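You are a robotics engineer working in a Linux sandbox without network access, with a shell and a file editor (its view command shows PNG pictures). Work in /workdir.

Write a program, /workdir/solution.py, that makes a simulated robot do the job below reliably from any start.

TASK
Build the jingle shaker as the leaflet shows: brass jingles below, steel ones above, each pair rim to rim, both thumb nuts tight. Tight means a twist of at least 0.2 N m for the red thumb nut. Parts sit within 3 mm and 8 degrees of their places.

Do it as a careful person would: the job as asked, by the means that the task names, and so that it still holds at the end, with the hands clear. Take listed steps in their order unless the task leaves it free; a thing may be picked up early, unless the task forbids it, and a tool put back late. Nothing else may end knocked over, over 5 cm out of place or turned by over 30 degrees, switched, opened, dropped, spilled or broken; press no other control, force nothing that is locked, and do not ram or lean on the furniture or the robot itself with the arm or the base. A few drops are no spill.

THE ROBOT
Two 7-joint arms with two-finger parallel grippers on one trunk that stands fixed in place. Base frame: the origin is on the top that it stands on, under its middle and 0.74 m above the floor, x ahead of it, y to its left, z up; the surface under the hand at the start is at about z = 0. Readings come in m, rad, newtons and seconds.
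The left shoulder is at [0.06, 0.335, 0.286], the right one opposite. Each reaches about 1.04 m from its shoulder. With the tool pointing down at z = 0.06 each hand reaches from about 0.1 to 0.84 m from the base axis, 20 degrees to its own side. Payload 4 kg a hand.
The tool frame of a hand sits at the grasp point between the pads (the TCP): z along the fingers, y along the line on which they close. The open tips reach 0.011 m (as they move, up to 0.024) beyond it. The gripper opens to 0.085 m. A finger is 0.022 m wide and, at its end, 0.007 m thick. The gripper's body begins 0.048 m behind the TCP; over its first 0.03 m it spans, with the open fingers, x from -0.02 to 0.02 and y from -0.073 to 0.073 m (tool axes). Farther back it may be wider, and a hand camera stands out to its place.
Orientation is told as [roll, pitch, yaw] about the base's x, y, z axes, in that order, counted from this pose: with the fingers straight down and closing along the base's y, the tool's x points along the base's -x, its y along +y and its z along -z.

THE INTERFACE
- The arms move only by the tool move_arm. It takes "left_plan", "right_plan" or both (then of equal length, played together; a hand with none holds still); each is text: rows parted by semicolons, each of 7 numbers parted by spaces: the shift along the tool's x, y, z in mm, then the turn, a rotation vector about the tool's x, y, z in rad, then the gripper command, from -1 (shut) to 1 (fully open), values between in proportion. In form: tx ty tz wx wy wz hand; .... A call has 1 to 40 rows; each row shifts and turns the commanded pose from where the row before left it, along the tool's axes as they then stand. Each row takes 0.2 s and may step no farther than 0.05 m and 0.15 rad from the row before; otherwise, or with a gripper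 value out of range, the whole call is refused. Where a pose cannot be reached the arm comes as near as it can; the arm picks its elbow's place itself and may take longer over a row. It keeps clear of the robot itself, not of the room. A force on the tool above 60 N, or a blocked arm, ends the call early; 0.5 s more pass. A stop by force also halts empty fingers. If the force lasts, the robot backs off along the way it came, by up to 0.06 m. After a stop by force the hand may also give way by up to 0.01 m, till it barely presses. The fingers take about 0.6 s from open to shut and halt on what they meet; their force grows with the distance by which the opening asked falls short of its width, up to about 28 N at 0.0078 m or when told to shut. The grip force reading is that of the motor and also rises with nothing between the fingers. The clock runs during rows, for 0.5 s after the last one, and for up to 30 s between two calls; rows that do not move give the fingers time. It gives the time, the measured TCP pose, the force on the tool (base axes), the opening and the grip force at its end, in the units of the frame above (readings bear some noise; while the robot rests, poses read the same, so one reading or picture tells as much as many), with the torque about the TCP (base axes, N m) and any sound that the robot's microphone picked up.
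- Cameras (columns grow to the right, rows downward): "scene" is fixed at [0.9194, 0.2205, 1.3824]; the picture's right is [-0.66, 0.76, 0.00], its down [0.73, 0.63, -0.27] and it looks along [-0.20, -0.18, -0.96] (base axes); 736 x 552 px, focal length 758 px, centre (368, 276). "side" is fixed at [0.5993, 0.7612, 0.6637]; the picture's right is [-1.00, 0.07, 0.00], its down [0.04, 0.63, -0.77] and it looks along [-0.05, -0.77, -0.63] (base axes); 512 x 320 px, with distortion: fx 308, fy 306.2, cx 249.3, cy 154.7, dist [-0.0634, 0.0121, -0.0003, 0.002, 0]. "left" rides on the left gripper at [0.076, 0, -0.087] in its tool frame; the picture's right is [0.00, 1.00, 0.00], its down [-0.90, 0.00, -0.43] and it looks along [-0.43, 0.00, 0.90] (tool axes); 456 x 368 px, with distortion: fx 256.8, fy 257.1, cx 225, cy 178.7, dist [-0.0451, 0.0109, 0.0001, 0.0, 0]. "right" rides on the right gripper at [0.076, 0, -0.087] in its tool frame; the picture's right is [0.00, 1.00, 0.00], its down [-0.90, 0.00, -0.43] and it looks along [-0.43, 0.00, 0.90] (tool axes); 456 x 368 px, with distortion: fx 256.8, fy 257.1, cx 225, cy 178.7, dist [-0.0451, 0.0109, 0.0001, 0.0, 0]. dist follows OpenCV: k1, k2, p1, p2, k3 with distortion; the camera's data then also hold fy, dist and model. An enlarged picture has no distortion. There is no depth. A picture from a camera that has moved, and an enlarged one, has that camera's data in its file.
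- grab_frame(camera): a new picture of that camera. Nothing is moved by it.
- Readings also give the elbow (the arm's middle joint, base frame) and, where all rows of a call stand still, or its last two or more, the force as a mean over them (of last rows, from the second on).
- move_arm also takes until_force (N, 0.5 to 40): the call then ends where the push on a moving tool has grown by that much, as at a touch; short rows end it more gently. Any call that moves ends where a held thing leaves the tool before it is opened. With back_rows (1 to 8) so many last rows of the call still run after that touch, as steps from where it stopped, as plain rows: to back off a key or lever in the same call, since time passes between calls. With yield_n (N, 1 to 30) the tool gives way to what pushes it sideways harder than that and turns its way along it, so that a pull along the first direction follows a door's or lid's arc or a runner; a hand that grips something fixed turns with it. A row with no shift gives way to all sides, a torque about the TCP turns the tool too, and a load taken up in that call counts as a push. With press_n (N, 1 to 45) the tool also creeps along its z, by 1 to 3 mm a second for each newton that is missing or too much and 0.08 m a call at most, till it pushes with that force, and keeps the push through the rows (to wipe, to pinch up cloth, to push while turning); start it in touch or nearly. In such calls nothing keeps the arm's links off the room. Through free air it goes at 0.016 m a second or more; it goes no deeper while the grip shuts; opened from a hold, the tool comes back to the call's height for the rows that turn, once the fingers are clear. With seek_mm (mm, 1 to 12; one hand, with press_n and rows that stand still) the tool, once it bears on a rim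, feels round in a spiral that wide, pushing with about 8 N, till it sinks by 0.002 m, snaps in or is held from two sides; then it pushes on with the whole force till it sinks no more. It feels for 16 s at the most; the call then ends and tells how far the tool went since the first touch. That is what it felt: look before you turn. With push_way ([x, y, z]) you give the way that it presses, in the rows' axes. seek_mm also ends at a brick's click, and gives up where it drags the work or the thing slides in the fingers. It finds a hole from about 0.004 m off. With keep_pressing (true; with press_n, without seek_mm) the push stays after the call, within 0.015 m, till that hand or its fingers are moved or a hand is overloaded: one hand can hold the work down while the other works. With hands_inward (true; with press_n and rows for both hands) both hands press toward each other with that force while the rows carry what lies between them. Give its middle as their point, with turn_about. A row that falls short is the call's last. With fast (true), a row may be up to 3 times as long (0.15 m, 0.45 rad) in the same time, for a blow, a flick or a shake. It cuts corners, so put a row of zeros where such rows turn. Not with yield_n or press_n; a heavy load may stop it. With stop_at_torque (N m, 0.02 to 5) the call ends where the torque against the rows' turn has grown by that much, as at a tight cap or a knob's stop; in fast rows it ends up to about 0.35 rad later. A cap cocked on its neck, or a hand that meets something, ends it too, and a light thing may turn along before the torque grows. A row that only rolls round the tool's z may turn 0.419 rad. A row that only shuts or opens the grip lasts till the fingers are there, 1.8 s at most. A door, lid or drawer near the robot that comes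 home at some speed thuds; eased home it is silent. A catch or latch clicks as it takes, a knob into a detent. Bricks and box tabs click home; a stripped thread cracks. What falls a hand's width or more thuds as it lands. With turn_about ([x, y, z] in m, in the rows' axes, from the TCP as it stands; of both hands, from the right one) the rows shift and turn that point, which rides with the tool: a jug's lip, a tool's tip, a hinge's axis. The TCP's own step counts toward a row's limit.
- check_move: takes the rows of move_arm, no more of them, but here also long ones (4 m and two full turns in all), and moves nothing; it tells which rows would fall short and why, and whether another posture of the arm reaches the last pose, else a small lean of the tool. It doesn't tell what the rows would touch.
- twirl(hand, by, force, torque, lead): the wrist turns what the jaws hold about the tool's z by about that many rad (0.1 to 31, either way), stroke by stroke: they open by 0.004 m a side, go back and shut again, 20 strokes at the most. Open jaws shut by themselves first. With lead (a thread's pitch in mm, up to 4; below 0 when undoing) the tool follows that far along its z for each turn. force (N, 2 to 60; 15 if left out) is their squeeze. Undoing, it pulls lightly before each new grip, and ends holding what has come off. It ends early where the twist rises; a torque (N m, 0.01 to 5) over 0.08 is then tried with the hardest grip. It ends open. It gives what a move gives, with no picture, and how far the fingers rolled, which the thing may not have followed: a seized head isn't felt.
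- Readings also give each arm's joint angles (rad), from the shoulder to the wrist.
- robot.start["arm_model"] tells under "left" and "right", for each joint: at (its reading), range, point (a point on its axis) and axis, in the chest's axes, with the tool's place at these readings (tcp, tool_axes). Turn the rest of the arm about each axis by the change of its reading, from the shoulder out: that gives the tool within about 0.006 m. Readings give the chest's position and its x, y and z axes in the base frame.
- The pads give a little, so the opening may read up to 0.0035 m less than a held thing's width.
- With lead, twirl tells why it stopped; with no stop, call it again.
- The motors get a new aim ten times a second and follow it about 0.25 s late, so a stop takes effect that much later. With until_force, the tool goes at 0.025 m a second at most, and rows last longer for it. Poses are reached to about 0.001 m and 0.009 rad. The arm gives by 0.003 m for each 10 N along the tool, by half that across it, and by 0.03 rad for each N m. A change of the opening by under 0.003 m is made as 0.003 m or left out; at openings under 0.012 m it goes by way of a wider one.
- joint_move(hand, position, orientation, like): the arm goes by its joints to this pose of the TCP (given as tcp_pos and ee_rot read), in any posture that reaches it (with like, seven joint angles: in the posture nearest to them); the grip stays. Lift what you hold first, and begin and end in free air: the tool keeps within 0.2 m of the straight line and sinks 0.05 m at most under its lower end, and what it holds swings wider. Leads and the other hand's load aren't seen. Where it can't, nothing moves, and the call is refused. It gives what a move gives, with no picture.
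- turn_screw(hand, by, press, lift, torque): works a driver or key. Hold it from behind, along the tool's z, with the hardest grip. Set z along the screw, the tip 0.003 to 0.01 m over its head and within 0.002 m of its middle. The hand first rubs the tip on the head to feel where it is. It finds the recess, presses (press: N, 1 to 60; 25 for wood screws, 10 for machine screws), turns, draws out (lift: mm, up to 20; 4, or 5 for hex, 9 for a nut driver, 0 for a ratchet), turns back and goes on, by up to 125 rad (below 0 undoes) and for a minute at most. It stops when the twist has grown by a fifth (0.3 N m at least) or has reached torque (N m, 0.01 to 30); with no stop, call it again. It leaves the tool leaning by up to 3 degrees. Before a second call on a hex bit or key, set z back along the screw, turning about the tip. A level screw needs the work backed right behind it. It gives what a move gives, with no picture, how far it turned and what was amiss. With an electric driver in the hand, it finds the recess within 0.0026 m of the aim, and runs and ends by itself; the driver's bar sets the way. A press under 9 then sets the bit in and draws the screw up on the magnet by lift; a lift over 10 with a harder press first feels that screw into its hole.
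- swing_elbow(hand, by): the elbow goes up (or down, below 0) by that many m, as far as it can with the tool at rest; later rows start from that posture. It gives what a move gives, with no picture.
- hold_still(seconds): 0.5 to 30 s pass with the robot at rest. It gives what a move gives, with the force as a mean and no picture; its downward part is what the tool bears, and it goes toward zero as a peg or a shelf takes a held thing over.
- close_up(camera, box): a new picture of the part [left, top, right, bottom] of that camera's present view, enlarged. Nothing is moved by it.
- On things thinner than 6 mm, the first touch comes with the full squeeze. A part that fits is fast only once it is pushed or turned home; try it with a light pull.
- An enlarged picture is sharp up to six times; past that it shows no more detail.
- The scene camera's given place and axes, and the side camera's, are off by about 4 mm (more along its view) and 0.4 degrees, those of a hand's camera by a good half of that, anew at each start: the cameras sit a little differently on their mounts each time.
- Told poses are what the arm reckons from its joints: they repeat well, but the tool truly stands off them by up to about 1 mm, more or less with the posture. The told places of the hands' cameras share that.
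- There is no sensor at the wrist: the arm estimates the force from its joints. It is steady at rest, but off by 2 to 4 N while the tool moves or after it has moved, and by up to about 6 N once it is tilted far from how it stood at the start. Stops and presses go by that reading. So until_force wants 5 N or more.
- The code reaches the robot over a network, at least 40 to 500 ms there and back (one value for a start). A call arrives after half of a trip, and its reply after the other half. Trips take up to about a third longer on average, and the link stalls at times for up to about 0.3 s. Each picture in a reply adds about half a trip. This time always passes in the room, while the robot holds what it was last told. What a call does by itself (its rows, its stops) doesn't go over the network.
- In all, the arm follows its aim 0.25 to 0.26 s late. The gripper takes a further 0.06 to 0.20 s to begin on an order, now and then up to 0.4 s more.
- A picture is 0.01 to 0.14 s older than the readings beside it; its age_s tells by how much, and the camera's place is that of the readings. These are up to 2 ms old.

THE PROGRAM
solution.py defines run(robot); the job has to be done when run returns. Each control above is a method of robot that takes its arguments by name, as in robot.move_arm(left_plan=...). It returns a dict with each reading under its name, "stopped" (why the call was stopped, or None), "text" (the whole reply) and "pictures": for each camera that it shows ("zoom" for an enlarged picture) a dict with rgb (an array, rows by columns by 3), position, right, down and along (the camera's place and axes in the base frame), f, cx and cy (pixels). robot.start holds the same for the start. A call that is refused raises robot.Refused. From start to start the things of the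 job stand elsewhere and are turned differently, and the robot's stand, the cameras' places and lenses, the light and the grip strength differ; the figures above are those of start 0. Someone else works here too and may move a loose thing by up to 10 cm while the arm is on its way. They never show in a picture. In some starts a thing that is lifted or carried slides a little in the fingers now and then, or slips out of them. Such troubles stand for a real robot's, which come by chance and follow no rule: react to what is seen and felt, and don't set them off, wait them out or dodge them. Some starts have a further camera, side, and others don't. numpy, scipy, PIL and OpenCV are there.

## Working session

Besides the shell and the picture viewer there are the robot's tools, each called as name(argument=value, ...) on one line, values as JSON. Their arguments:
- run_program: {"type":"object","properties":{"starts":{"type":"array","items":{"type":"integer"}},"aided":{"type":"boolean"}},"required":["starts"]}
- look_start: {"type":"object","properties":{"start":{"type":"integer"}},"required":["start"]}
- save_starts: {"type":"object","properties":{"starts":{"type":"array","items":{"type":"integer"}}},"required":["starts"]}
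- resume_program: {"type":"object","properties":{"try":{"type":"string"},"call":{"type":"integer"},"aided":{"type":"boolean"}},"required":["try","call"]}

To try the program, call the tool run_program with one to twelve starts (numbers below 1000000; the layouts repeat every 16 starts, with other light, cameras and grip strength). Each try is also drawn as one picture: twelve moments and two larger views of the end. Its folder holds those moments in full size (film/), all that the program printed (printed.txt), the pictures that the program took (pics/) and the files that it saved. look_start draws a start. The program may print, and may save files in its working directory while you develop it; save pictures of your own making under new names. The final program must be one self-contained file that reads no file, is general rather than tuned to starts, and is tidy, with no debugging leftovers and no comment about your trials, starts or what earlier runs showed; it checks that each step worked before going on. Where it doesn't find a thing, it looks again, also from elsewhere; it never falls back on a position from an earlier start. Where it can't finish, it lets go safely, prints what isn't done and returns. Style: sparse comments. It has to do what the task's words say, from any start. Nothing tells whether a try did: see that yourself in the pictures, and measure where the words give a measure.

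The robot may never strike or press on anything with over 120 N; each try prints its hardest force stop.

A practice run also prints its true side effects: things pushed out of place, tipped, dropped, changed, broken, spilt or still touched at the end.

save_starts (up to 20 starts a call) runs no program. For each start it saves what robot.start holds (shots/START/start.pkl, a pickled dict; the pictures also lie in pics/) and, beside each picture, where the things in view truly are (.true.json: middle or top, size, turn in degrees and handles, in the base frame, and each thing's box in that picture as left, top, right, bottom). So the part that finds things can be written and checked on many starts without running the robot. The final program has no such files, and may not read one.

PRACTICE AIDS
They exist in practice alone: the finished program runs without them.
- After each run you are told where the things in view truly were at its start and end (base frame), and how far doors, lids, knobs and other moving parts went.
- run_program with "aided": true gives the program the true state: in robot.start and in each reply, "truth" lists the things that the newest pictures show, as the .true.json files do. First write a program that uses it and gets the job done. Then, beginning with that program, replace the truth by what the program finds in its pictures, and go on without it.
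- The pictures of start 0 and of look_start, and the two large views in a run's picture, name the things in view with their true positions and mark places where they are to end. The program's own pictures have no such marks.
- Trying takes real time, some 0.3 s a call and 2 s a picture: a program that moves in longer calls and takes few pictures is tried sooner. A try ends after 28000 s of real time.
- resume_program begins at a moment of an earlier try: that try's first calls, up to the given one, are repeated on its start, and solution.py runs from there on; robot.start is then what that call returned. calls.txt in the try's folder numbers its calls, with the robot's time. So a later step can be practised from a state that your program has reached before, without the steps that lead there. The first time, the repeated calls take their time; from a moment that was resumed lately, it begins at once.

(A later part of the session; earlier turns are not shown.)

```bash
cd /workdir && cat src/a_base.py src/b_view.py src/c_shapes.py
```

```text
"""Builds the jingle shaker: finds each part by camera, threads it on its post and tightens the nuts."""

import contextlib
import copy
import functools
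import itertools
from dataclasses import dataclass

import cv2
import numpy as np
from scipy import ndimage
from scipy.spatial.distance import cdist
from scipy.spatial.transform import Rotation

EYE3 = np.eye(3)
X, Y, UP = EYE3
FLAT = np.array([1.0, 1.0, 0.0])
DOWN = np.diag([-1.0, 1.0, -1.0])


class Setback(Exception):
    """A step did not work and may be tried again."""


def unit(v):
    v = np.asarray(v, float)
    return v / (np.linalg.norm(v, axis=-1, keepdims=True) + 1e-12)


def size(v):
    return float(np.linalg.norm(v))


def dot(a, b):
    return (a * b).sum(-1)


def over(value, limit, scale):
    """A penalty that grows as a value passes its limit."""
    return (np.maximum(value - limit, 0) / scale) ** 2


def turn(v):
    return Rotation.from_rotvec(v).as_matrix()


def rotvec(R):
    return Rotation.from_matrix(R).as_rotvec()


def swing(a, b):
    """The shortest rotation vector that takes direction a to b."""
    axis = np.cross(a, b)
    return unit(axis) * np.arctan2(size(axis), a @ b)


def heading(a):
    return np.array([np.cos(a), np.sin(a), 0.0])


def bearing(v):
    return float(np.arctan2(v[1], v[0]))


def wrap(a):
    return (a + np.pi) % (2 * np.pi) - np.pi


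def tool(yaw, pitch=0.0):
    """A hand's axes; a positive pitch raises its camera."""
    return turn(UP * yaw) @ turn(Y * pitch) @ DOWN


def yaw_and_lean(R):
    lean = swing(-UP, R[:, 2])
    return bearing(-turn(-lean) @ R[:, 0]), lean


def tip_reach(width):
    """How far the fingertips stand beyond the TCP."""
    return float(np.sqrt(0.0572 ** 2 - (width / 2 - 0.0053) ** 2) - 0.033)
class View:
    """A picture with its camera; `mount` is the camera's mounting error in its own axes."""

    def __init__(self, picture, mount=np.zeros(6)):
        self.rgb = np.asarray(picture["rgb"], np.float32)
        self.h, self.w = self.rgb.shape[:2]
        u, _, vt = np.linalg.svd(np.column_stack([picture["right"], picture["down"], picture["along"]]))
        self.told_p, self.told_R = np.array(picture["position"], float), u @ vt
        self.f = np.array([picture["f"], picture.get("fy", picture["f"])], float)
        self.c = np.array([picture["cx"], picture["cy"]], float) - 0.5
        self.dist = np.array(picture.get("dist", np.zeros(5)), float)
        self.hidden = np.zeros((self.h, self.w), np.float32)
        self.remount(mount)

    def remount(self, mount):
        self.mount = np.array(mount, float)
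        self.p = self.told_p + self.told_R @ mount[:3]
        self.R = self.told_R @ turn(mount[3:])

    def bend(self, q):
        if not self.dist.any():
            return q
        k1, k2, p1, p2, k3 = self.dist
        x, y = q[..., 0], q[..., 1]
        r = np.minimum(x * x + y * y, 2.0)
        return np.stack([x * k + 2 * p1 * x * y + p2 * (r + 2 * x * x),
                         y * k + 2 * p2 * x * y + p1 * (r + 2 * y * y)], -1)

    def px(self, points):
        q = (np.asarray(points, float) - self.p) @ self.R
        return self.bend(q[..., :2] / np.maximum(q[..., 2:], 1e-3)) * self.f + self.c

    def slopes(self, points):
        """Pixels moved per metre along each base axis, for each point."""
        return np.stack([self.px(points + 1e-5 * e) - self.px(points) for e in EYE3], -1) * 1e5

    def scale(self, point):
        return self.f[0] / max((point - self.p) @ self.R[:, 2], 1e-3)

    def slide(self, point, z):
        """Where the line of sight through a point is at height z."""
        return self.p + (point - self.p) * (z - self.p[2]) / (point[2] - self.p[2])

    def sample(self, image, uv):
        flat = np.clip(uv, -1e4, 1e4).astype(np.float32).reshape(-1, 2)
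        n = len(flat)
        flat = np.concatenate([flat, np.zeros((-n % 1024 or 1024, 2), np.float32)]).reshape(-1, 1024, 2)
        out = cv2.remap(image, flat, None, cv2.INTER_LINEAR, borderMode=cv2.BORDER_REPLICATE)
        return out.reshape(-1, *image.shape[2:])[:n].reshape(*uv.shape[:-1], *image.shape[2:])

    def shows(self, uv):
        inside = ((uv >= 2) & (uv <= [self.w - 3, self.h - 3])).all(-1)
        return inside & (self.sample(self.hidden, uv) < 0.5)

    def without(self, clouds):
        """The same view with the hull of each cloud of points masked out."""
        view = copy.copy(self)
        view.hidden = self.hidden.copy()
        for cloud in clouds:
            ahead = cloud[(cloud - self.p) @ self.R[:, 2] > 0.02]
            if len(ahead) > 2:
                hull = cv2.convexHull(np.clip(np.rint(self.px(ahead)), -2e4, 2e4).astype(np.int32))
                cv2.fillConvexPoly(view.hidden, hull, 1.0)
        return view

    def edge_maps(self):
        """Edge strength for eight directions of the edge's normal."""
        smooth = cv2.GaussianBlur(self.rgb, (0, 0), 1.0)
        gx, gy = (cv2.Sobel(smooth, -1, *d, ksize=1) / 2 for d in ((1, 0), (0, 1)))
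        raw = [contrast(gx * np.cos(a) + gy * np.sin(a), smooth) for a in np.arange(8, dtype=np.float32) * np.pi / 8]
        maps = [np.maximum(raw[k] - raw[k - 4] - 0.3, 0) for k in range(8)]
        maps = [cv2.GaussianBlur(m / (m + 2.0), (0, 0), 1.2) for m in maps]
        return np.array([m - 0.5 * cv2.blur(m, (15, 15)) for m in maps], np.float32)


def contrast(gradient, colour):
    shade = gradient.mean(-1, keepdims=True)
    return np.sqrt(shade[..., 0] ** 2 + 3 * ((gradient - shade) ** 2).sum(-1)) * 130 / (colour.mean(-1) + 40)


def project_edges(view, body):
    """A body's edge points that show in a view, with their pixels, slopes and normals."""
    points, tangents = body.edges(view.p)
    shown = view.shows(view.px(points))
    points, slopes = points[shown], view.slopes(points[shown])
    along = unit(np.einsum("nij,nj->ni", slopes, tangents[shown]))
    return points, view.px(points), slopes, along[:, ::-1] * [-1, 1]


def match(view, body, span, axes=EYE3):
    """The body shifted, along the first two axes, to where its edges lie best on the picture's."""
    _, uv, slopes, normals = project_edges(view, body)
    if len(uv) < 20:
        return body.placed(score=0.0)
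    ticks = np.linspace(-span, span, 2 * int(min(span * view.scale(body.p) / 1.5, 32)) + 3)
    grid = np.stack(np.meshgrid(ticks, ticks), -1).reshape(-1, 2)
    at = np.rint(uv[..., None] + slopes @ axes[:, :2] @ grid.T).astype(np.int32)
    direction = np.rint(np.arctan2(normals[:, 1], normals[:, 0]) * 8 / np.pi).astype(int) % 8
    hits = view.edge_maps[direction[:, None], np.clip(at[:, 1], 0, view.h - 1), np.clip(at[:, 0], 0, view.w - 1)]
    score = hits.mean(0) * (1 - 0.05 * (grid ** 2).sum(1) / span ** 2)
    return body.placed(body.p + axes[:, :2] @ grid[score.argmax()], score=float(score.max()))


def profiles(view, uv, normals, reach):
    """Edge strength along each normal, from -reach to reach pixels."""
    at = uv[:, None] + np.arange(-reach - 3, reach + 4)[None, :, None] * normals[:, None]
    along = (normals[:, ::-1] * [-1, 1])[:, None]
    colour = sum(view.sample(view.rgb, at + k * along) for k in (-2, -1, 0, 1, 2)) / 5
    gradient = ndimage.gaussian_filter1d(colour, 0.9, axis=1, order=1, mode="nearest")
    return (contrast(gradient, colour) * view.shows(at))[:, 3:-3]


def peaks(strength, expected, width):
    """Offset and strength of the best edge near the expected offset."""
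    reach = strength.shape[1] // 2
    offsets = np.arange(-reach, reach + 1)
    top = np.zeros_like(strength, bool)
    top[:, 1:-1] = (strength[:, 1:-1] > strength[:, :-2]) & (strength[:, 1:-1] >= strength[:, 2:])
    score = top * strength / (strength + 6) * np.exp(-0.5 * ((offsets - expected[:, None]) / width) ** 2)
    i, k = np.arange(len(strength)), np.clip(score.argmax(1), 1, 2 * reach - 1)
    a, b, c = strength[i, k - 1], strength[i, k], strength[i, k + 1]
    return offsets[k] + np.clip(0.5 * (a - c) / np.minimum(a - 2 * b + c, -1e-6), -0.5, 0.5), b * top[i, k]


def refine(views, body, shift, spin, axes=EYE3, widths=(3.0, 2.0, 1.5), remount=False):
    """Robust fit of a body's edges, its score being the share that is met.

    `shift` and `spin` tell how well the pose is known along and about the axes; with `remount`
    the camera's mounting is fitted as well."""
    sigma = np.r_[shift * np.ones(3), spin * np.ones(3), remount * np.repeat([0.003, 0.005], 3)]
    x, fitted, mount = np.zeros(12), body, views[0].mount
    for width in widths:
        strength, J = [], []
        for view in views:
            points, uv, slopes, normals = project_edges(view, fitted)
            g = np.einsum("ni,nij->nj", normals, slopes)
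            J.append(sigma * np.hstack([g @ axes, np.cross(points - fitted.p, g) @ axes,
                                        -g @ view.R, -np.cross(points - view.p, g) @ view.R]))
            strength.append(profiles(view, uv, normals, int(2.5 * width) + 3))
        strength, J, step = np.concatenate(strength), np.concatenate(J), np.zeros(12)
        if len(J) < 20:
            return body.placed(score=0.0)
        for _ in range(5):
            d, g = peaks(strength, J @ step, width)
            w = g / (g + 4) * np.maximum(1 - ((d - J @ step) / (1.5 * width)) ** 2, 0) ** 2
            step = np.linalg.solve(J.T @ (J * w[:, None]) + np.eye(12), J.T @ (w * d) - x)
        x += step
        change = x * sigma
        met = np.exp(-0.5 * (d - J @ step) ** 2) * np.clip(g - 1, 0, 1.5) / 1.5
        fitted = body.placed(body.p + axes @ change[:3], turn(axes @ change[3:6]) @ body.R, float(met.mean()))
        if remount:
            for view in views:
                view.remount(mount + change[6:])
    return fitted
# Sizes in metres. A part's origin is the middle of its upper face (of the flange, for a jingle);
# the frame's is on the table under the middle pin, with x toward the handle.
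PINS, BOLTS = (-0.056, 0.0, 0.056), (-0.108, 0.108)
PIN_TOP, BOLT_TOP, BAR_TOP, TRAY_TOP = 0.089, 0.101, 0.018, 0.009
CROWN, KNOB = 0.0048, 0.011


def across(v):
    return np.array([-v[1], v[0], 0.0])


def circle(centre, r, n, middle=0.0, half=np.pi):
    """Points and tangents of a level circle or arc; r may be a function of the angle."""
    def at(a):
        return centre + (r(a) if callable(r) else r) * np.hstack([np.cos(a), np.sin(a), 0 * a])
    angles = middle + half * (2 * (np.arange(n)[:, None] + 0.5) / n - 1)
    return at(angles), unit(at(angles + 1e-4) - at(angles))


def line(a, b, n):
    return a + (np.arange(n)[:, None] + 0.5) / n * (b - a), np.tile(unit(b - a), (n, 1))


def flanks(eye, top, length, r, n):
    """The two outline edges of an upright cylinder."""
    out = (eye - top) * FLAT
    s = r / max(size(out), 1.05 * r)
    sides = [top + r * (s * unit(out) + k * np.sqrt(1 - s * s) * across(unit(out))) for k in (-1, 1)]
    return [line(side, side - length * UP, n) for side in sides]


def jingle_edges(eye, crown):
    return [circle(0 * UP, 0.022, 56), circle(0 * UP, 0.0188, 40),
            circle(crown * UP, 0.0078, 28), circle(crown * UP, 0.0029, 14)]


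def faces(eye, length):
    """Whether the top and the bottom of a cylinder show."""
    return eye[2] > 0.1 * size(eye), eye[2] < -length - 0.1 * size(eye)


def spacer_edges(eye):
    edges = flanks(eye, 0 * UP, 0.026, 0.01, 14)
    for end, shows in zip((0 * UP, -0.026 * UP), faces(eye, 0.026)):
        edges += [circle(end, 0.01, 60), circle(end, 0.00425, 30)] if shows else [circle(end, 0.01, 24, bearing(eye), 1.3)]
    return edges


@functools.lru_cache(None)
def lobe(z, r, n, angle):
    """The stretch of a nut's rim that is alike on all its ten lobes: some of the crest, and one flank."""
    return circle(z * UP, lambda a: r * (1 - 0.446 * np.maximum(a - angle, 0)), n, angle, np.pi / 20)


def nut_edges(eye):
    angles, (top, bottom) = np.arange(10) * np.pi / 5, faces(eye, KNOB)
    edges = [lobe(z, 0.0135, 6, a) for z, shows in ((0.0, top), (-KNOB, bottom))
             for a in angles if shows or heading(a) @ unit(eye * FLAT) > 0.35]
    edges += [circle(-0.015 * UP, 0.0032, 20)] if bottom else [lobe(0.0, 0.00325, 2, a) for a in angles if top]
    points, tangents = circle(-0.015 * UP, 0.008, 40)
    beyond = np.linalg.norm((points + (eye - points) * (0.015 - KNOB) / (eye[2] + 0.015)) * FLAT, axis=1) > 0.0135
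    seen = bottom | beyond & (points @ (eye * FLAT) > 0)
    return edges + [(points[seen], tangents[seen])]


def block_edges(eye, x0, x1, half, top, bottom, r, ends=(X, -X)):
    """The outline of a block whose edges are rounded with radius r."""
    edges = []
    for out in (Y, -Y, *ends):
        run, (lo, hi), off = (Y, (-half, half), max(out[0] * x0, out[0] * x1)) if out[0] else (X, (x0, x1), half)
        heights = [top - r] if eye @ out < off else [bottom + r] if r else [bottom, top]
        for z in heights:
            core = (off - r) * out + z * UP
            normal = unit(np.cross(run, eye - core))
            edge = core + r * normal * np.sign(normal @ out)
            edges.append(line(edge + (lo + r + 0.002) * run, edge + (hi - r - 0.002) * run, int(8 + 130 * (hi - lo))))
    return edges


def rail_edges(eye):
    holes = [circle(s * X, 0.0035 if s in BOLTS else 0.0028, 16) for s in PINS + BOLTS]
    return holes + block_edges(eye, -0.125, 0.125, 0.016, 0.0, -0.01, 0.0)


def post_edges(eye, s):
    top, tip, r, taper = (BOLT_TOP, 0.002, 0.003, 0.0015) if s in BOLTS else (PIN_TOP, 0.0008, 0.002, 0.002)
    apex = s * X + top * UP
    shoulder = apex - taper * UP
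    return ([circle(apex, tip, 24 if s in BOLTS else 8), circle(shoulder, r, 14, bearing(apex - eye), 1.35)]
            + flanks(eye, shoulder, 0.012, r, 8) + flanks(eye, shoulder - 0.012 * UP, 0.05, r, 10))


def frame_edges(eye):
    return (block_edges(eye, -0.125, 0.125, 0.023, BAR_TOP, 0.0, 0.003)
            + block_edges(eye, 0.125, 0.215, 0.014, BAR_TOP, 0.0, 0.007, [X])
            + [edge for s in PINS + BOLTS for edge in post_edges(eye, s)])


def lattice(lo, hi, counts=(2, 2, 2)):
    return np.array(list(itertools.product(*(np.linspace(a, b, n) for a, b, n in zip(lo, hi, counts)))))


def balls(points, r):
    return np.column_stack([points, np.full(len(points), r)])


@dataclass
class Kind:
    edges: object
    half: tuple
    below: float
    above: float = 0.0
    grip: float = 0.0
    gap: float = 0.0


KINDS = {
    "cup": Kind(functools.partial(jingle_edges, crown=-CROWN), (0.022, 0.022), 0.0054, grip=0.0048, gap=0.012),
    "dome": Kind(functools.partial(jingle_edges, crown=CROWN), (0.022, 0.022), 0.0006, CROWN, grip=0.0048, gap=0.012),
    "spacer": Kind(spacer_edges, (0.01, 0.01), 0.026, grip=0.012, gap=0.014),
    "nut": Kind(nut_edges, (0.0135, 0.0135), 0.015, grip=0.010, gap=0.012),
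    "rail": Kind(rail_edges, (0.125, 0.016), 0.01, grip=0.0095, gap=0.014),
    "handle": Kind(None, (0.045, 0.014), BAR_TOP, grip=0.015, gap=0.026),
    "frame": Kind(frame_edges, (0.125, 0.023), 0.0, BAR_TOP),
}


class Body:
    """A rigid thing and its pose.

    The frame's `stack` holds the parts on it, in its own axes; the edges of its `marks` count as its own."""

    def __init__(self, kind, p, R=EYE3, colour=None):
        self.kind, self.colour, self.score, self.checked, self.laid = kind, colour, 0.0, False, False
        self.p, self.R, self.stack, self.marks = np.array(p, float), R, [], []

    @property
    def shape(self):
        return KINDS[self.kind]

    @property
    def tilt(self):
        return size(swing(UP, self.R[:, 2]))

    @property
    def middle(self):
        return self.world(UP * (self.shape.above - self.shape.below) / 2)

    def placed(self, p=None, R=None, score=None):
        body = copy.copy(self)
        body.p, body.R = self.p if p is None else p, self.R if R is None else R
        body.score = self.score if score is None else score
        return body

    def carried(self, p, R):
        """This body's pose in the base frame, given that it is told in the axes at p, R."""
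        return self.placed(p + R @ self.p, R @ self.R)

    def within(self, p, R):
        return self.placed((self.p - p) @ R, R.T @ self.R)

    def world(self, points):
        return self.p + points @ self.R.T

    def bounds(self):
        return np.r_[-np.array(self.shape.half), -self.shape.below], np.r_[self.shape.half, self.shape.above]

    def hull(self, margin=0.0):
        lo, hi = self.bounds()
        if hi[0] != hi[1]:
            return self.world(lattice(lo - margin, hi + margin, (12, 2, 2)))
        return self.world(np.vstack([circle(z * UP, hi[0] + margin, 16)[0] for z in (lo[2] - margin, hi[2] + margin)]))

    def edges(self, eye):
        eye = (eye - self.p) @ self.R
        edges = self.shape.edges(eye) + [mark.edges(eye) for mark in self.marks]
        points, tangents = (np.concatenate(each) for each in zip(*edges))
        seen = np.ones(len(points), bool)
        for part in self.stack:
            near, far = np.sort([(part.p + corner - points) / (eye - points + 1e-12) for corner in part.bounds()], 0)
            seen &= np.maximum(near.max(1), 0.001) > far.min(1)
        return self.world(points[seen]), tangents[seen] @ self.R.T

    def spheres(self):
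        """Spheres that fill the body, as rows of centre and radius."""
        if self.kind == "frame":
            local = np.vstack([balls(lattice([-0.116, -0.014, 0.009], [0.116, 0.014, 0.009], (24, 3, 1)), 0.009),
                               balls(lattice([0.13, -0.005, 0.009], [0.206, 0.005, 0.009], (9, 2, 1)), 0.009)]
                              + [balls(line(s * X + BAR_TOP * UP, s * X + top * UP, 14)[0], 0.003)
                                 for posts, top in ((PINS, PIN_TOP), (BOLTS, BOLT_TOP)) for s in posts]
                              + [part.spheres() for part in self.stack])
        elif self.kind == "rail":
            local = balls(lattice([-0.12, -0.011, -0.005], [0.12, 0.011, -0.005], (25, 3, 1)), 0.005)
        elif self.kind == "spacer":
            local = balls(lattice(-0.019 * UP, -0.007 * UP, (1, 1, 3)), 0.0105)
        elif self.kind == "nut":
            local = balls(circle(-0.006 * UP, 0.0075, 8)[0], 0.0065)
        else:
            local = balls(np.vstack([circle(0 * UP, 0.02, 16)[0], circle(0 * UP, 0.009, 6)[0]]), 0.002)
        return np.column_stack([self.world(local[:, :3]), local[:, 3]])


def hand_boxes(width):
    """Low and high corners of boxes round the hand, in tool axes; the fingers come first."""
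    y, tip = width / 2, tip_reach(width)
    finger = np.array([[[-0.011, y, tip - 0.038], [0.011, y + 0.008, tip]],
                       [[-0.009, y + 0.007, tip - 0.03], [0.009, y + 0.014, tip - 0.013]],
                       [[-0.009, y + 0.003, tip - 0.044], [0.009, y + 0.024, tip - 0.028]],
                       [[-0.02, y + 0.003, tip - 0.06], [0.02, y + 0.033, tip - 0.042]]])
    other = np.sort(finger * [1, -1, 1], axis=1)
    return np.vstack([finger, other, [[[-0.02, -0.07, -0.085], [0.02, 0.07, -0.048]],
                                      [[-0.038, -0.045, -0.16], [0.038, 0.045, -0.078]],
                                      [[-0.046, -0.046, -0.35], [0.046, 0.046, -0.16]],
                                      [[0.03, -0.024, -0.135], [0.112, 0.024, -0.069]],
                                      [[0.03, -0.048, -0.19], [0.085, 0.048, -0.145]]]])
```

```bash
cd /workdir && cat src/d_arm.py src/e_locate.py src/f_survey.py src/z_log.py; cat /tmp/exp.py
```

```text
class Arm:
    UPPER, FORE, WRIST = 0.4208, 0.3143, 0.3095

    def __init__(self, robot, name):
        self.robot, self.name = robot, name
        self.side = 1.0 if name == "left" else -1.0
        self.shoulder = np.array([0.06, 0.335 * self.side, 0.286])
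        self.mount, self.lens, self.held, self.hazards = np.zeros(6), None, None, np.zeros((0, 3))
        self.read(robot.start)
        self.opening = self.width
        self.rebase()

    def read(self, reply):
        self.p = np.array(reply[self.name + "_tcp_pos"], float)
        self.R = Rotation.from_euler("xyz", reply[self.name + "_ee_rot"]).as_matrix() @ DOWN
        self.force = np.array(reply[self.name + "_contact_force"], float)
        self.torque = np.array(reply[self.name + "_wrist_torque"], float)
        self.joints = np.array(reply[self.name + "_joint angles"], float)
        self.elbow = np.array(reply[self.name + "_elbow"], float)
        self.width = float(reply[self.name + "_width"])
        self.squeeze = float(reply[self.name + "_grip_force"])
        self.stopped = reply.get("stopped")

    def rebase(self):
        """The robot's commanded pose is never told, so it is tracked here from the last known one."""
        self.aim_p, self.aim_R, self.samples = self.p.copy(), self.R.copy(), 1

    def posture(self, p, R):
        """For poses with the elbow upright: the wrist's distance, the elbow, and the last three joints' turn."""
        reach = p - self.WRIST * R[..., 2] - self.shoulder
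        d = np.linalg.norm(reach, axis=-1, keepdims=True)
        hinge = unit(np.cross(UP, reach))
        along = (self.UPPER ** 2 - self.FORE ** 2 + d * d) / (2 * d)
        elbow = (along * reach + np.sqrt(np.maximum(self.UPPER ** 2 - along ** 2, 0)) * np.cross(reach, hinge)) / d
        forearm = unit(reach - elbow)
        axis = np.cross(forearm, R[..., 2])
        twist = np.arctan2(dot(forearm, np.cross(hinge, axis)), dot(hinge, axis))
        bend = np.arccos(np.clip(dot(forearm, R[..., 2]), -1, 1))
        roll = np.arctan2(dot(R[..., 2], np.cross(axis, R[..., 1])), -dot(axis, R[..., 1]))
        return d[..., 0], self.shoulder + elbow, twist, bend, roll

    def roll(self, p, R):
        return float(self.posture(p, R)[4])

    def strain(self, p, R):
        """How awkward poses are for the arm, and how near they bring its links to a hazard."""
        d, elbow, twist, bend, roll = self.posture(p, R)
        t = np.linspace(0, 1, 12).reshape(-1, *[1] * elbow.ndim)
        links = np.concatenate([elbow + t * (end - elbow) for end in (self.shoulder, p - self.WRIST * R[..., 2])])
        gap = cdist(links.reshape(-1, 3), self.hazards).min(1, initial=1.0).reshape(links.shape[:-1]).min(0) - 0.048
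        lean = dot(elbow - self.shoulder, unit((p - self.WRIST * R[..., 2] - self.shoulder) * FLAT)) / self.UPPER
        return (over(-gap, -0.04, 0.01) + over(-gap, -0.015, 0.001) + over(d, 0.67, 0.03) + over(d, 0.715, 0.003)
                + over(-d, -0.36, 0.06) + over(-d, -0.27, 0.005) + over(-lean, -0.16, 0.07)
                + over(np.abs(roll), 1.2, 0.6) + over(np.abs(roll), 2.1, 0.1) + over(np.abs(twist), 1.3, 0.25)
                + over(bend, 1.85, 0.05) + over(-bend, -0.4, 0.1))

    def spheres(self, p=None, R=None):
        """Spheres round the arm as it stands, or as it would stand at a pose."""
        p, R, elbow = (self.p, self.R, self.elbow) if p is None else (p, R, self.posture(p, R)[1])
        joints = [self.shoulder * FLAT, self.shoulder, elbow, p - self.WRIST * R[:, 2], p - 0.03 * R[:, 2]]
        links = np.vstack([line(a, b, 10)[0] for a, b in zip(joints, joints[1:])])
        camera = p + np.array([[0.08, 0, -0.105], [0.05, 0, -0.165]]) @ R.T
        return np.vstack([balls(links, 0.055), balls(camera, 0.045)])

    def clearance(self):
        """The gap between the arm's links, as they stand, and the hazards."""
        return cdist(self.spheres()[10:30, :3], self.hazards).min(initial=1.0) - 0.048

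    def outline(self):
        """Clouds of points whose hulls cover the arm, for the picture of another camera."""
        cube = lattice(-np.ones(3), np.ones(3))
        return self.fingers(0.008, None) + [ball[:3] + 0.9 * ball[3] * cube for ball in self.spheres()[:36]]

    def fingers(self, margin=0.0004, boxes=9):
        return [self.p + lattice(lo - margin, hi + margin, (3, 3, 3)) @ self.R.T
                for lo, hi in hand_boxes(self.width)[:boxes]]

    def photo(self, point=None, radius=0.0):
        """A picture from the hand, enlarged to a radius round a point if one is given."""
        if point is None or self.lens is None:
            reply = self.robot.grab_frame(camera=self.name)
            view = View(reply["pictures"][self.name], self.mount)
            self.lens = view, self.p.copy(), self.R.copy()
        if point is not None:
            lens, p, R = self.lens
            lens.remount(self.mount)
            there, full = p + R @ ((point - self.p) @ self.R), np.array([lens.w, lens.h])
            half = full / 2 * np.clip(2 * radius * lens.scale(there) / lens.h, 1 / 6, 1)
            middle = np.clip(lens.px(there), half, full - half)
            box = [int(round(v)) for v in np.r_[middle - half, middle + half]]
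            view = View(self.robot.close_up(camera=self.name, box=box)["pictures"]["zoom"], self.mount)
        LOG.view(self, view)  # dev
        return view.without(self.fingers())

    def path(self, start, end, step, angle=0.14):
        """Poses from start to end, rolling the way that keeps the last joint off its ends."""
        (p0, R0), (p1, R1) = start, end
        (yaw0, lean0), (yaw1, lean1) = yaw_and_lean(R0), yaw_and_lean(R1)
        roll0, joint = self.roll(p0, R0), -self.side * self.joints[6]
        if size(p0 - self.aim_p) < 1e-9 and abs(roll0) > 2.0:
            roll0 = joint + wrap(roll0 - joint)
        sweep = wrap(yaw1 - yaw0)
        if size(p1 - p0) > 0.02 or abs(sweep) > 0.3:
            sweep += 2 * np.pi * round((self.roll(p1, R1) - roll0 - sweep) / (2 * np.pi))
        n = int(max(1, np.ceil(size(p1 - p0) / step), np.ceil((abs(sweep) + size(lean1 - lean0)) / angle)))
        return [(p0 + t * (p1 - p0), turn(lean0 + t * (lean1 - lean0)) @ tool(yaw0 + t * sweep))
                for t in np.arange(1, n + 1) / n]

    def rolled(self, by, step=0.41):
        """Poses that wait for the fingers and then roll the hand about its own axis."""
        return [(self.aim_p, self.aim_R @ turn(UP * a)) for a in np.linspace(0, by, int(abs(by) / step) + 2)]

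    def rows(self, poses):
        p0, R0, out = self.aim_p, self.aim_R, []
        grip = np.clip(self.opening / 0.0425 - 1, -1, 1)
        for p, R in poses:
            out.append("%.3f %.3f %.3f %.6f %.6f %.6f %.4f" % (*(1000 * R0.T @ (p - p0)), *rotvec(R0.T @ R), grip))
            p0, R0 = p, R
        return {self.name + "_plan": ";".join(out)}

    def play(self, poses, touch=False, **options):
        """Runs the poses as rows; without `touch`, anything that stops the arm is a setback."""
        for k in range(0, len(poses), 40):
            reply, before = self.robot.move_arm(**self.rows(poses[k:k + 40]), **options), self.aim_p
            self.read(reply)
            self.aim_p, self.aim_R = poses[k:k + 40][-1]
            miss, twist = self.p - self.aim_p, rotvec(self.R @ self.aim_R.T)
            astray = size(miss) > (0.015 if touch else 0.006) or size(twist) > 0.05
            LOG.move(self, reply, miss, twist)  # dev
            if self.stopped or astray or "commanded pose" in reply["text"] or "out of reach" in reply["text"]:
                self.rebase()
                if touch and self.stopped and "left the tool" not in self.stopped:
                    return
                raise Setback(self.stopped or "the %s arm did not get where it was sent" % self.name)
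            if self.held and self.width < grip_width(self.held) - 0.005:
                raise Setback("the %s slipped out" % self.held.kind)
            if not touch and size(self.aim_p - before) > 0.001:
                self.samples += 1
                self.aim_p = self.aim_p + max(0.25, 1 / self.samples) * miss
                self.aim_R = turn(max(0.15, 1 / self.samples) * twist) @ self.aim_R

    def go(self, p, R=None, step=0.04, rest=0, **options):
        end = np.array(p, float), self.aim_R if R is None else R
        self.play(self.path((self.aim_p, self.aim_R), end, step) + [end] * rest, **options)

    def settle(self, p, R, step=0.02):
        for _ in range(3):
            self.go(p, R, step, rest=1)
            if size((self.p - p) * [1, 1, 0.4]) < 0.0007:
                return

    def jaws(self, opening):
        self.opening = opening
        self.play([(self.aim_p, self.aim_R)] * 3, touch=True)

    def unwind(self):
        """Goes by the joints to a plain posture, high over the table."""
        with contextlib.suppress(self.robot.Refused):
            self.read(self.robot.joint_move(hand=self.name, position=[0.47, 0.32 * self.side, 0.41],
                                            orientation=[0.0, 0.0, 3.1], like=[0.0, 0.25, 0.0, 1.4, 0.0, 1.5, 0.0]))
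            self.rebase()
COLOUR_KINDS = {"brass": ("cup", "dome"), "steel": ("cup", "dome"), "black": ("spacer",), "red": ("nut",),
                "yellow": ("rail",), "green": ("rail",)}
LEANING = [(0.25, 8), (0.5, 8), (0.8, 12), (1.15, 16)]
# Likely and less likely tilts of a resting part, each with the number of directions to try.
TILTS = {"cup": ([(0.0, 1)], LEANING), "dome": ([(0.0, 1)], LEANING), "spacer": ([(0.0, 1), (np.pi / 2, 17)], LEANING),
         "nut": ([(0.0, 1), (np.pi, 1)], LEANING + [(np.pi / 2, 32), (2.3, 12), (2.8, 8)])}
ON_TABLE = dict(shift=[0.002, 0.002, 1e-6], spin=[1e-6, 1e-6, 0.01])


def best(bodies):
    return max(bodies, key=lambda body: body.score)


def guesses(view, rough, leaning):
    """Poses in which a part may rest on the line of sight to its rough place."""
    for kind in COLOUR_KINDS[rough.colour]:
        if kind == "rail":
            leans = [a * X for a in (-0.4, 0.4)] + [a * Y for a in (-0.15, -0.07, 0.07, 0.15)] if leaning else [0 * X]
            turns = [rough.R @ turn(UP * a) @ turn(lean) for a in np.arange(-7, 8) * 0.012 for lean in leans]
        else:
            leans = [tilt * heading(2 * np.pi * k / n) for tilt, n in TILTS[kind][leaning] for k in range(n)]
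            turns = [body.R for lean in leans for body in spins(Body(kind, 0 * UP, turn(lean)))]
        for R, floor in itertools.product(turns, (0.0, TRAY_TOP) + (() if kind in ("nut", "spacer") else (0.021,))):
            body = Body(kind, 0 * UP, R, rough.colour)
            height = floor + body.middle[2] - body.hull()[:, 2].min()
            yield body.placed(view.slide(rough.middle, height) - body.middle)


def fit_part(views, part):
    spin = [0.1, 0.03, 0.02] if part.kind == "rail" else [0.08, 0.08, 0.2 * (part.kind == "nut")]
    return refine(views, part, 0.002, spin, part.R, (5.0, 3.0, 2.0, 1.5))


def locate(view, rough, span):
    """The pose of the part that shows near a rough place."""
    found = []
    for leaning in (False, True):
        matches = sorted((match(view, body, span) for body in guesses(view, rough, leaning)), key=lambda m: -m.score)
        found += [fit_part([view], body) for body in matches[:5]]
        if best(found).score > 0.6:
            break
    return best(found)


def paint_of(view, part):
    """The colour that a jingle or rail shows; other parts come in one colour only."""
    if part.kind in ("nut", "spacer"):
        return part.colour
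    uv = view.px(part.world(lattice([-0.6, -0.6, 0], [0.6, 0.6, 0], (12, 12, 1)) * np.r_[part.shape.half, 0]))
    r, g, b = np.log(view.sample(view.rgb, uv[view.shows(uv)]) + 4).T
    if part.kind == "rail":
        return "green" if np.median(g - r) > 0.15 else "yellow"
    return "brass" if np.median(r - b) > 0.45 else "steel"


def spins(part):
    return [part.placed(R=part.R @ turn(UP * a)) for a in ((0, 0.21, 0.42) if part.kind == "nut" else (0,))]


def find_again(view, part, span):
    return best(fit_part([view], match(view, guess, span)) for guess in spins(part))


def find_held(view, part, R):
    """The pose of a part between the pads of a hand with axes R; it may have slid or swung there."""
    axes = np.column_stack([np.cross(R[:, 1], part.R[:, 2]), R[:, 1], part.R[:, 2]])
    spin = [0.03, 0.06, {"nut": 0.2, "rail": 0.01}.get(part.kind, 0.0)]

    def fit(guess):
        return refine([view], guess, [0.002, 0.001, 0.002], spin, axes, (5.0, 3.0, 2.0, 1.5))

    found = best(fit(match(view, guess, 0.002, R)) for guess in spins(part))
    if found.score < 0.65:
        step = 0.04 if part.kind == "rail" else 0.15
        swung = (guess.placed(R=turn(a * step * R[:, 1]) @ guess.R) for guess in spins(part) for a in range(-5, 6))
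        matches = sorted((match(view, guess, 0.012, R[:, [0, 2, 1]]) for guess in swung), key=lambda m: -m.score)
        found = best([found] + [fit(guess) for guess in matches[:4]])
    return found
CELL = 0.0025
GRID = np.stack(np.meshgrid(np.arange(-0.1, 1.0, CELL), np.arange(-0.75, 0.75, CELL), indexing="ij"), -1)
LEAFLET = np.array([[-0.17 * t, y, z] for t in np.linspace(0, 1, 12) for y in np.linspace(-0.21, 0.21, 16)
                    for z in (0.27 * t, 0.0)])


def colour_maps(view):
    """Which pixels have which colour, after balancing on the green table."""
    rgb = cv2.GaussianBlur(view.rgb, (0, 0), 0.7)
    r, g, b = np.moveaxis(np.log(rgb + 4), -1, 0)
    table = (g - r > 0.08) & (g - r < 0.33) & (g - b > -0.1) & (g - b < 0.3) & (g > 4)
    if table.mean() > 0.03:
        cast = [np.median((g - r)[table]) - 0.2, 0.0, np.median((g - b)[table]) - 0.125]
        rgb = rgb * np.exp(np.array(cast) + np.log(140) - np.median(g[table])).astype(np.float32)
    h, s, v = cv2.split(cv2.cvtColor(rgb, cv2.COLOR_RGB2HSV))
    r, g, b = cv2.split(rgb)
    chroma = np.hypot(1.8 * (g - r), (r + g) / 2 - b) / (v + 10)
    around = cv2.medianBlur(np.clip(v, 1, 255).astype(np.uint8), 51)
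    dark = np.clip((0.9 - v / around) / 0.25, 0, 1) * np.clip((0.38 - chroma) / 0.12, 0, 1)
    return {"red": ((h < 14) | (h > 335)) & (s > 0.25) & (v > 40),
            "brass": (h > 36) & (h < 70) & (s > 0.56),
            "yellow": (h > 42) & (h < 70) & (s > 0.2),
            "green": ((g - r > 38) | (s > 0.33) & (v > 60)) & (h > 100) & (h < 165),
            "table": (h > 100) & (h < 190) & (s > 0.1) & (s < 0.36),
            "black": np.maximum(dark, (chroma < 0.16) & (g - r < 12) & (b > r - 6) & (v < 170)),
            "steel": (v >= 95) & ((s < 0.12) | (s < 0.3) & (h > 185) & (h < 300)),
            "white": (v > 120) & (s < 0.22) & ((h < 100) | (h > 190) | (s < 0.08))}


def stencil(reach, yaw):
    ticks = np.arange(-int(reach / CELL), int(reach / CELL) + 1) * CELL
    x, y = np.meshgrid(ticks, ticks, indexing="ij")
    return x * np.cos(yaw) + y * np.sin(yaw), y * np.cos(yaw) - x * np.sin(yaw)


def slab(x, y, x0, x1, half):
    return (x > x0) & (x < x1) & (np.abs(y) < half)


class Chart:
    """A view's colours laid out on the table, where templates are tried."""

    def __init__(self, view, z=0.02):
        self.view, self.z = view, z
        self.uv = view.px(np.dstack([GRID, np.full(GRID.shape[:2], z)]))
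        self.seen = view.shows(self.uv).astype(np.float32)
        self.maps = {name: view.sample(m.astype(np.float32), self.uv) for name, m in colour_maps(view).items()}

    def share(self, colour, region, seen):
        """For each cell, how much of the region round it has a colour; what isn't seen counts a little against."""
        kernel = region.astype(np.float32) / region.sum()
        return (cv2.filter2D(colour * seen, -1, kernel, borderType=cv2.BORDER_CONSTANT)
                / (0.15 + 0.85 * cv2.filter2D(seen, -1, kernel, borderType=cv2.BORDER_CONSTANT)))

    def seen_without(self, clouds):
        return self.view.without(clouds).shows(self.uv).astype(np.float32)

    def best_pose(self, score, yaws, allowed=1.0):
        top = (-1.0, None, None)
        for yaw in yaws:
            scores = score(yaw) * allowed
            cell = np.unravel_index(scores.argmax(), scores.shape)
            if scores[cell] > top[0]:
                top = float(scores[cell]), np.r_[GRID[cell], self.z], yaw
        return top

    def search(self, score, period, allowed):
        yaw = self.best_pose(score, np.arange(0, period, 0.12), allowed)[2]
        return self.best_pose(score, yaw + np.arange(-3, 4) * 0.025, allowed)

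    def leaflet(self, towards):
        """The score of the leaflet's lower edge, and points on the card and its foot."""
        white, table = self.maps["white"], self.maps["table"]

        def score(yaw):
            x, y = stencil(0.26, yaw)
            facing = (towards[:2] - GRID) @ heading(yaw)[:2] > 0.6 * np.linalg.norm(towards[:2] - GRID, axis=-1)
            return facing * (self.share(white - table, slab(x, y, -0.04, 0, 0.21), self.seen)
                             + self.share(table - white, slab(x, y, -0.04, 0.03, 0.24) & ~slab(x, y, -1, 0, 0.21),
                                          self.seen)) / 2
        value, p, yaw = self.search(score, 2 * np.pi, 1.0)
        return value, p * FLAT + LEAFLET @ turn(UP * yaw).T

    def frame(self, allowed):
        red, table = self.maps["red"], self.maps["table"]

        def score(yaw):
            x, y = stencil(0.23, yaw)
            return (self.share(red, slab(x, y, 0.13, 0.212, 0.012), self.seen)
                    - self.share(red, slab(x, y, 0.1, 0.23, 0.03) & ~slab(x, y, 0.125, 0.218, 0.018), self.seen)
                    + self.share(1 - table - red, slab(x, y, -0.123, 0.123, 0.021), self.seen)
                    - self.share(1 - table, slab(x, y, -0.14, 0.22, 0.04) & ~slab(x, y, -0.128, 1, 0.027), self.seen) / 2) / 2
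        value, p, yaw = self.search(score, 2 * np.pi, allowed)
        return Body("frame", p * FLAT, turn(UP * yaw)).placed(score=value)

    def rails(self, colour, allowed, clouds):
        paint, seen = self.maps[colour], self.seen_without(clouds)

        def score(yaw):
            x, y = stencil(0.145, yaw)
            return (self.share(paint, slab(x, y, -0.124, 0.124, 0.015), seen)
                    - self.share(paint, slab(x, y, -0.14, 0.14, 0.03) & ~slab(x, y, -0.13, 0.13, 0.02), seen))
        value, p, yaw = self.search(score, np.pi, allowed)
        return [Body("rail", p + 0.005 * UP, turn(UP * yaw), colour).placed(score=value)] if value > 0.4 else []

    def discs(self, colour, allowed, clouds):
        part = Body(COLOUR_KINDS[colour][0], 0 * UP, EYE3, colour)
        r, paint, seen = part.shape.half[0], self.maps[colour], self.seen_without(clouds)
        d = np.hypot(*stencil(0.04, 0))
        inner = self.share(paint * seen, d < r, np.ones_like(seen))
        scores = allowed * (inner - self.share(paint, (d > r + 0.008) & (d < r + 0.016), seen))
        scores, found = cv2.GaussianBlur(scores.astype(np.float32), (0, 0), 1.0), []
        while scores.max() > 0.3 and len(found) < 10:
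            cell = np.unravel_index(scores.argmax(), scores.shape)
            found.append(part.placed(np.r_[GRID[cell], self.z] - part.middle, score=float(scores[cell])))
            scores[np.linalg.norm(GRID - GRID[cell], axis=-1) < r + 0.01] = 0
        return found

    def table(self):
        """The cells within the hull of the table's green."""
        green = ndimage.binary_opening(self.maps["table"] * self.seen > 0.5, iterations=3)
        labels, count = ndimage.label(green)
        areas = np.bincount(labels.ravel())
        cells = np.argwhere(green & (areas[labels] > 0.1 * areas[1:].max())) if count else np.zeros((1, 2))
        return cv2.fillConvexPoly(np.zeros(green.shape, np.uint8), cv2.convexHull(cells[:, ::-1].astype(np.int32)), 1) > 0
import pickle, time as _time
np.set_printoptions(suppress=True, linewidth=220, precision=4)
class _Log:
    def __init__(s): s.n=0; s.f=None; s.calls=0; s.t=0
    def move(s,a,reply,miss,twist):
        s.t=reply['t']; s.calls+=1
        extra={k:v for k,v in reply.items() if not(k.startswith(('left','right','chest','stopped','stops so')) or k in('t','text','truth','pictures'))}
        print('   ',a.name[0],reply['t'],a.p,'e',np.round(miss*1000,1),np.round(twist*1000).astype(int),'F',a.force,'Tz',a.torque[2],'w',a.width,a.squeeze,'q',np.round(a.joints,1),'ed %.0f gap %.0f'%(1000*size(a.elbow-a.posture(a.p,a.R)[1]),1000*(gap_between(a.spheres()[10:30],balls(a.hazards,0))+0.008 if len(a.hazards) else 1)),(a.stopped or '')[:90],extra or '')
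    def say(s,*a): print(*[np.round(x,4) if isinstance(x,(float,np.floating,np.ndarray)) else x for x in a])
    def pic(s,**d):
        if s.f is None: s.f=open('log.pkl','wb')
        pickle.dump(d,s.f); s.f.flush(); print('  pic',s.n,d.get('tag','')); s.n+=1
LOG=_Log()
def _view(s,arm,view):
    s.v=view; view.n=s.n
    d=dict(position=view.told_p,right=view.told_R[:,0],down=view.told_R[:,1],along=view.told_R[:,2],f=view.f[0],fy=view.f[1],cx=view.c[0]+.5,cy=view.c[1]+.5,dist=view.dist,jpg=cv2.imencode('.jpg',view.rgb.astype(np.uint8),[1,96,cv2.IMWRITE_JPEG_SAMPLING_FACTOR,cv2.IMWRITE_JPEG_SAMPLING_FACTOR_444])[1],mount=view.mount,n=s.n)
    if arm: d.update(hand=arm.name,tcp=arm.p,R=arm.R,w=arm.width)
    if s.f is None: s.f=open('log.pkl','wb')
    pickle.dump(d,s.f); s.f.flush(); s.n+=1
def _fit(s,tag,b,view,ref):
    print('  FIT',tag,'#%s'%(view.n if view else '-'),b.kind,b.colour,'score %.2f'%b.score,np.round(b.p*1000,1),'d',np.round((b.middle-ref.middle)*1000,1),'tilt %.1f'%np.degrees(b.tilt),'yaw %.2f'%np.degrees(bearing(b.R[:,0])) if b.kind in('rail','frame') else '')
    if view:
        pickle.dump(dict(fit=tag,n=view.n,kind=b.kind,colour=b.colour,p=b.p,R=b.R,score=b.score,ref_p=ref.p,ref_R=ref.R,ref_kind=ref.kind,stack=[(x.kind,x.p) for x in b.stack]),s.f); s.f.flush()
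_Log.view=_view; _Log.fit=_fit
def _state(s,J):
    d=dict(t=s.t,mounts=[a.mount for a in J.arms],frame=(J.frame.p,J.frame.R),n=len(J.stack),scene=J.scene_mount,rests=J.rests,leaflet=J.leaflet)
    pickle.dump(d,open('state_%02d_%d.pkl'%(len(J.stack),s.t),'wb'))
_Log.state=_state
def _build(self):
    self.prepare()
    near=None
    far=self.stack[-1]
    def angle(arm):
        nut=self.see_nut(arm,far); return (-bearing(nut.R[:,0])+bearing(self.frame.R[:,0]))%(np.pi/5), nut
    arm=self.stances(far,[HANDLE])[0]
    self.look(arm,self.frame.world(0.05*UP),0.26); self.frame=self.sight_frame(arm.photo(self.frame.world(0.05*UP),0.15))
    arm,(p,R),handhold,hp=self.stances(far,[HANDLE]); helper=self.other(arm); self.park(arm)
    # pull test on the nut that rests on its bolt
    p1=self.reach_round(arm,far,p,R); arm.jaws(0.0); arm.held=self.goal(far).within(arm.p,arm.R)
    c=self.has_caught(arm,far); print('CAUGHT',c)
    if not c: arm.go(p1,step=0.002,rest=1,touch=True,until_force=12)
    self.let_go(arm); self.park(arm)
    self.reach_round(helper,handhold,*hp); helper.jaws(0.0)
    p=self.reach_round(arm,far,p,R)
    turned=0
    while turned<33:
        self.stroke(arm,p-turned*LEAD*UP,R,-1.2,2.4,0.41,0.6); turned+=2.4
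    p=p-0.0055*UP
    def probe(tag,by,step,thr):
        self.stroke(arm,p,R,-by/2,by,step,thr); st,held=arm.stopped,arm.torque[2]; got=rotvec(R.T@arm.R)[2]+by/2
        arm.jaws(arm.width+0.009); tw=held-arm.torque[2]; a,n=angle(arm)
        print('PROBE',tag,'by',by,'got %.3f'%got,'thr',thr,'stopped',bool(st),'twist %.2f'%tw,'angle %.3f'%a,'z %.1f'%(n.p[2]*1000)); return st,tw
    for k in range(30):
        st,tw=probe('approach',0.3,0.04,0.08)
        if st and tw>0.03 or tw>0.09: break
    for thr in (0.1,0.13,0.16,0.2,0.25,0.3):
        probe('slow',0.15,0.015,thr)
    for thr in (0.25,0.3,1.0):
        probe('mid',0.6,0.08,thr)
    for k in range(2):
        probe('quick',1.6,0.41,2.0)
    for tq in (0.25,0.5):
        r=self.robot.twirl(hand=arm.name,by=1.0,force=60,torque=tq,lead=1.0); arm.read(r); arm.rebase(); print(r['text'][-700:])
        a,n=angle(arm); print('PROBE twirl',tq,'angle %.3f'%a)
    self.rise(arm)
    for a in (arm,):
        print('elbow',a.elbow,a.posture(a.p,a.R)[1],a.p)
        r=self.robot.swing_elbow(hand=a.name,by=0.2); a.read(r); print(r['text'][-400:]); print('elbow',a.elbow,a.posture(a.p,a.R)[1],a.p)
        a.go(a.aim_p+0.02*UP,rest=1)
    self.let_go(helper)
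    self.persist(self.mount,SEATS[19],tries=2)
Job.build=_build
```

```bash
cd /workdir && ls runs | tail -30; grep -h -i -E "sound|crack" runs/*/printed.txt | cut -c1-60,200-400 | sort | uniq -c | sort -rn | head -20; grep -B3 -A12 "PROBE twirl" runs/018*/printed.txt | cut -c1-300 | head -70
```

```text
002_start0
003_start0
005_start0
006_start0
007_start0
008_start0
009_start0
010_start0
011_start0
012_start0
013_start0
014_start0
015_start26
015_start3
015_start6
016_start6
017_start0
017_start1
017_start11
017_start12
017_start2
017_start4
017_start5
017_start8
018_start12
strokes: 2
stopped: the twist at the wrist rose to the torque asked for
  FIT nut #46 nut red score 0.90 [ 610.6 -180.1  105.1] d [ 0.1 -0.1  0.2] tilt 0.2 
PROBE twirl 0.25 angle 0.021
_mean force: [0.67, 1.95, -0.6]
left_wrist_torque: [-0.25, -0.09, -0.11]
left_width: 0.0281
left_grip_force: 19.7
left_joint angles: [1.342, 0.829, 0.271, 1.641, -0.037, 0.592, -1.018]
left_elbow: [0.136, 0.0279, 0.569]
right_tcp_pos: [0.6099, -0.1805, 0.1202]
right_ee_rot: [-0.005, 0.0, 1.62]
right_contact_force: [-1.3, -1.8, -0.8]
right_mean force: [-1.29, -1.84, -0.82]
right_wrist_torque: [0.25, -0.37, 0.06]
right_width: 0.0409
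--
fingers rolled: 0.995
strokes: 1
  FIT nut #47 nut red score 0.94 [ 610.3 -180.8  105. ] d [-0.1 -0.7 -0.2] tilt 0.6 
PROBE twirl 0.5 angle 0.053
    r 1066.6 [ 0.6101 -0.1802  0.1394] e [0.2 0.3 0.1] [ 0 -2  0] F [-0.6 -0.6 -2.1] Tz -0.1 w 0.0356 0.0 q [ 0.5  0.8  0.4  1.3 -0.3  1.1 -1.6] ed 59 gap 60  
elbow [ 0.325  -0.1991  0.585 ] [ 0.3384 -0.2564  0.5916] [ 0.6101 -0.1802  0.1394]
19]
right_contact_force: [-0.1, -0.1, -1.1]
right_wrist_torque: [0.04, -0.07, 0.0]
right_width: 0.0356
right_grip_force: 0.2
right_joint angles: [0.38, 0.759, 0.222, 1.295, -0.169, 1.1, -1.665]
right_elbow: [0.3318, -0.2271, 0.5899]
right hand out of reach, approached as far as the arm can: row 1
chest position: [0.0, -0.0002, 0.2858]
chest axes: [[1.0, 0.0, 0.0], [0.0, 1.0, 0.0], [0.0, 0.0, 1.0]]
```

```bash
cd /workdir && grep -H "NOTE twists" runs/01[57]*/printed.txt | cut -c1-200; for d in runs/017*; do echo $d $(grep -o -E " w 0.02[56][0-9]* [0-9.]+" $d/printed.txt | awk '{print $3}' | sort -n | tail -1); done
```

```text
runs/017_start0/printed.txt:NOTE twists [-0.02  0.03]
runs/017_start0/printed.txt:NOTE twists [0.24 0.25]
runs/017_start0/printed.txt:NOTE twists [0.31 0.17]
runs/017_start1/printed.txt:NOTE twists [-0.09 -0.03]
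runs/017_start1/printed.txt:NOTE twists [-0.04  0.05]
runs/017_start1/printed.txt:NOTE twists [0.   0.09 0.11 0.34]
runs/017_start1/printed.txt:NOTE twists [0.34 0.34]
runs/017_start4/printed.txt:NOTE twists [0.04 0.  ]
runs/017_start4/printed.txt:NOTE twists [ 0.03 -0.05]
runs/017_start4/printed.txt:NOTE twists [-0.02 -0.02]
runs/017_start4/printed.txt:NOTE twists [0.33 0.4 ]
runs/017_start5/printed.txt:NOTE twists [0.15 0.34]
runs/017_start5/printed.txt:NOTE twists [0.   0.01]
runs/017_start5/printed.txt:NOTE twists [-0.01 -0.01]
runs/017_start5/printed.txt:NOTE twists [0.14 0.15 0.12 0.19 0.18 0.14 0.24]
runs/017_start8/printed.txt:NOTE twists [0.37 0.34]
runs/017_start8/printed.txt:NOTE twists [-0.02  0.04]
runs/017_start8/printed.txt:NOTE twists [-0.01 -0.03]
runs/017_start8/printed.txt:NOTE twists [0.   0.05]
runs/017_start8/printed.txt:NOTE twists [0.17 0.19 0.24]
runs/017_start0 28.5
runs/017_start1 36.4
runs/017_start11 31.5
runs/017_start12 20.3
runs/017_start2 32.0
runs/017_start4 39.3
runs/017_start5 23.6
runs/017_start8 30.6
```

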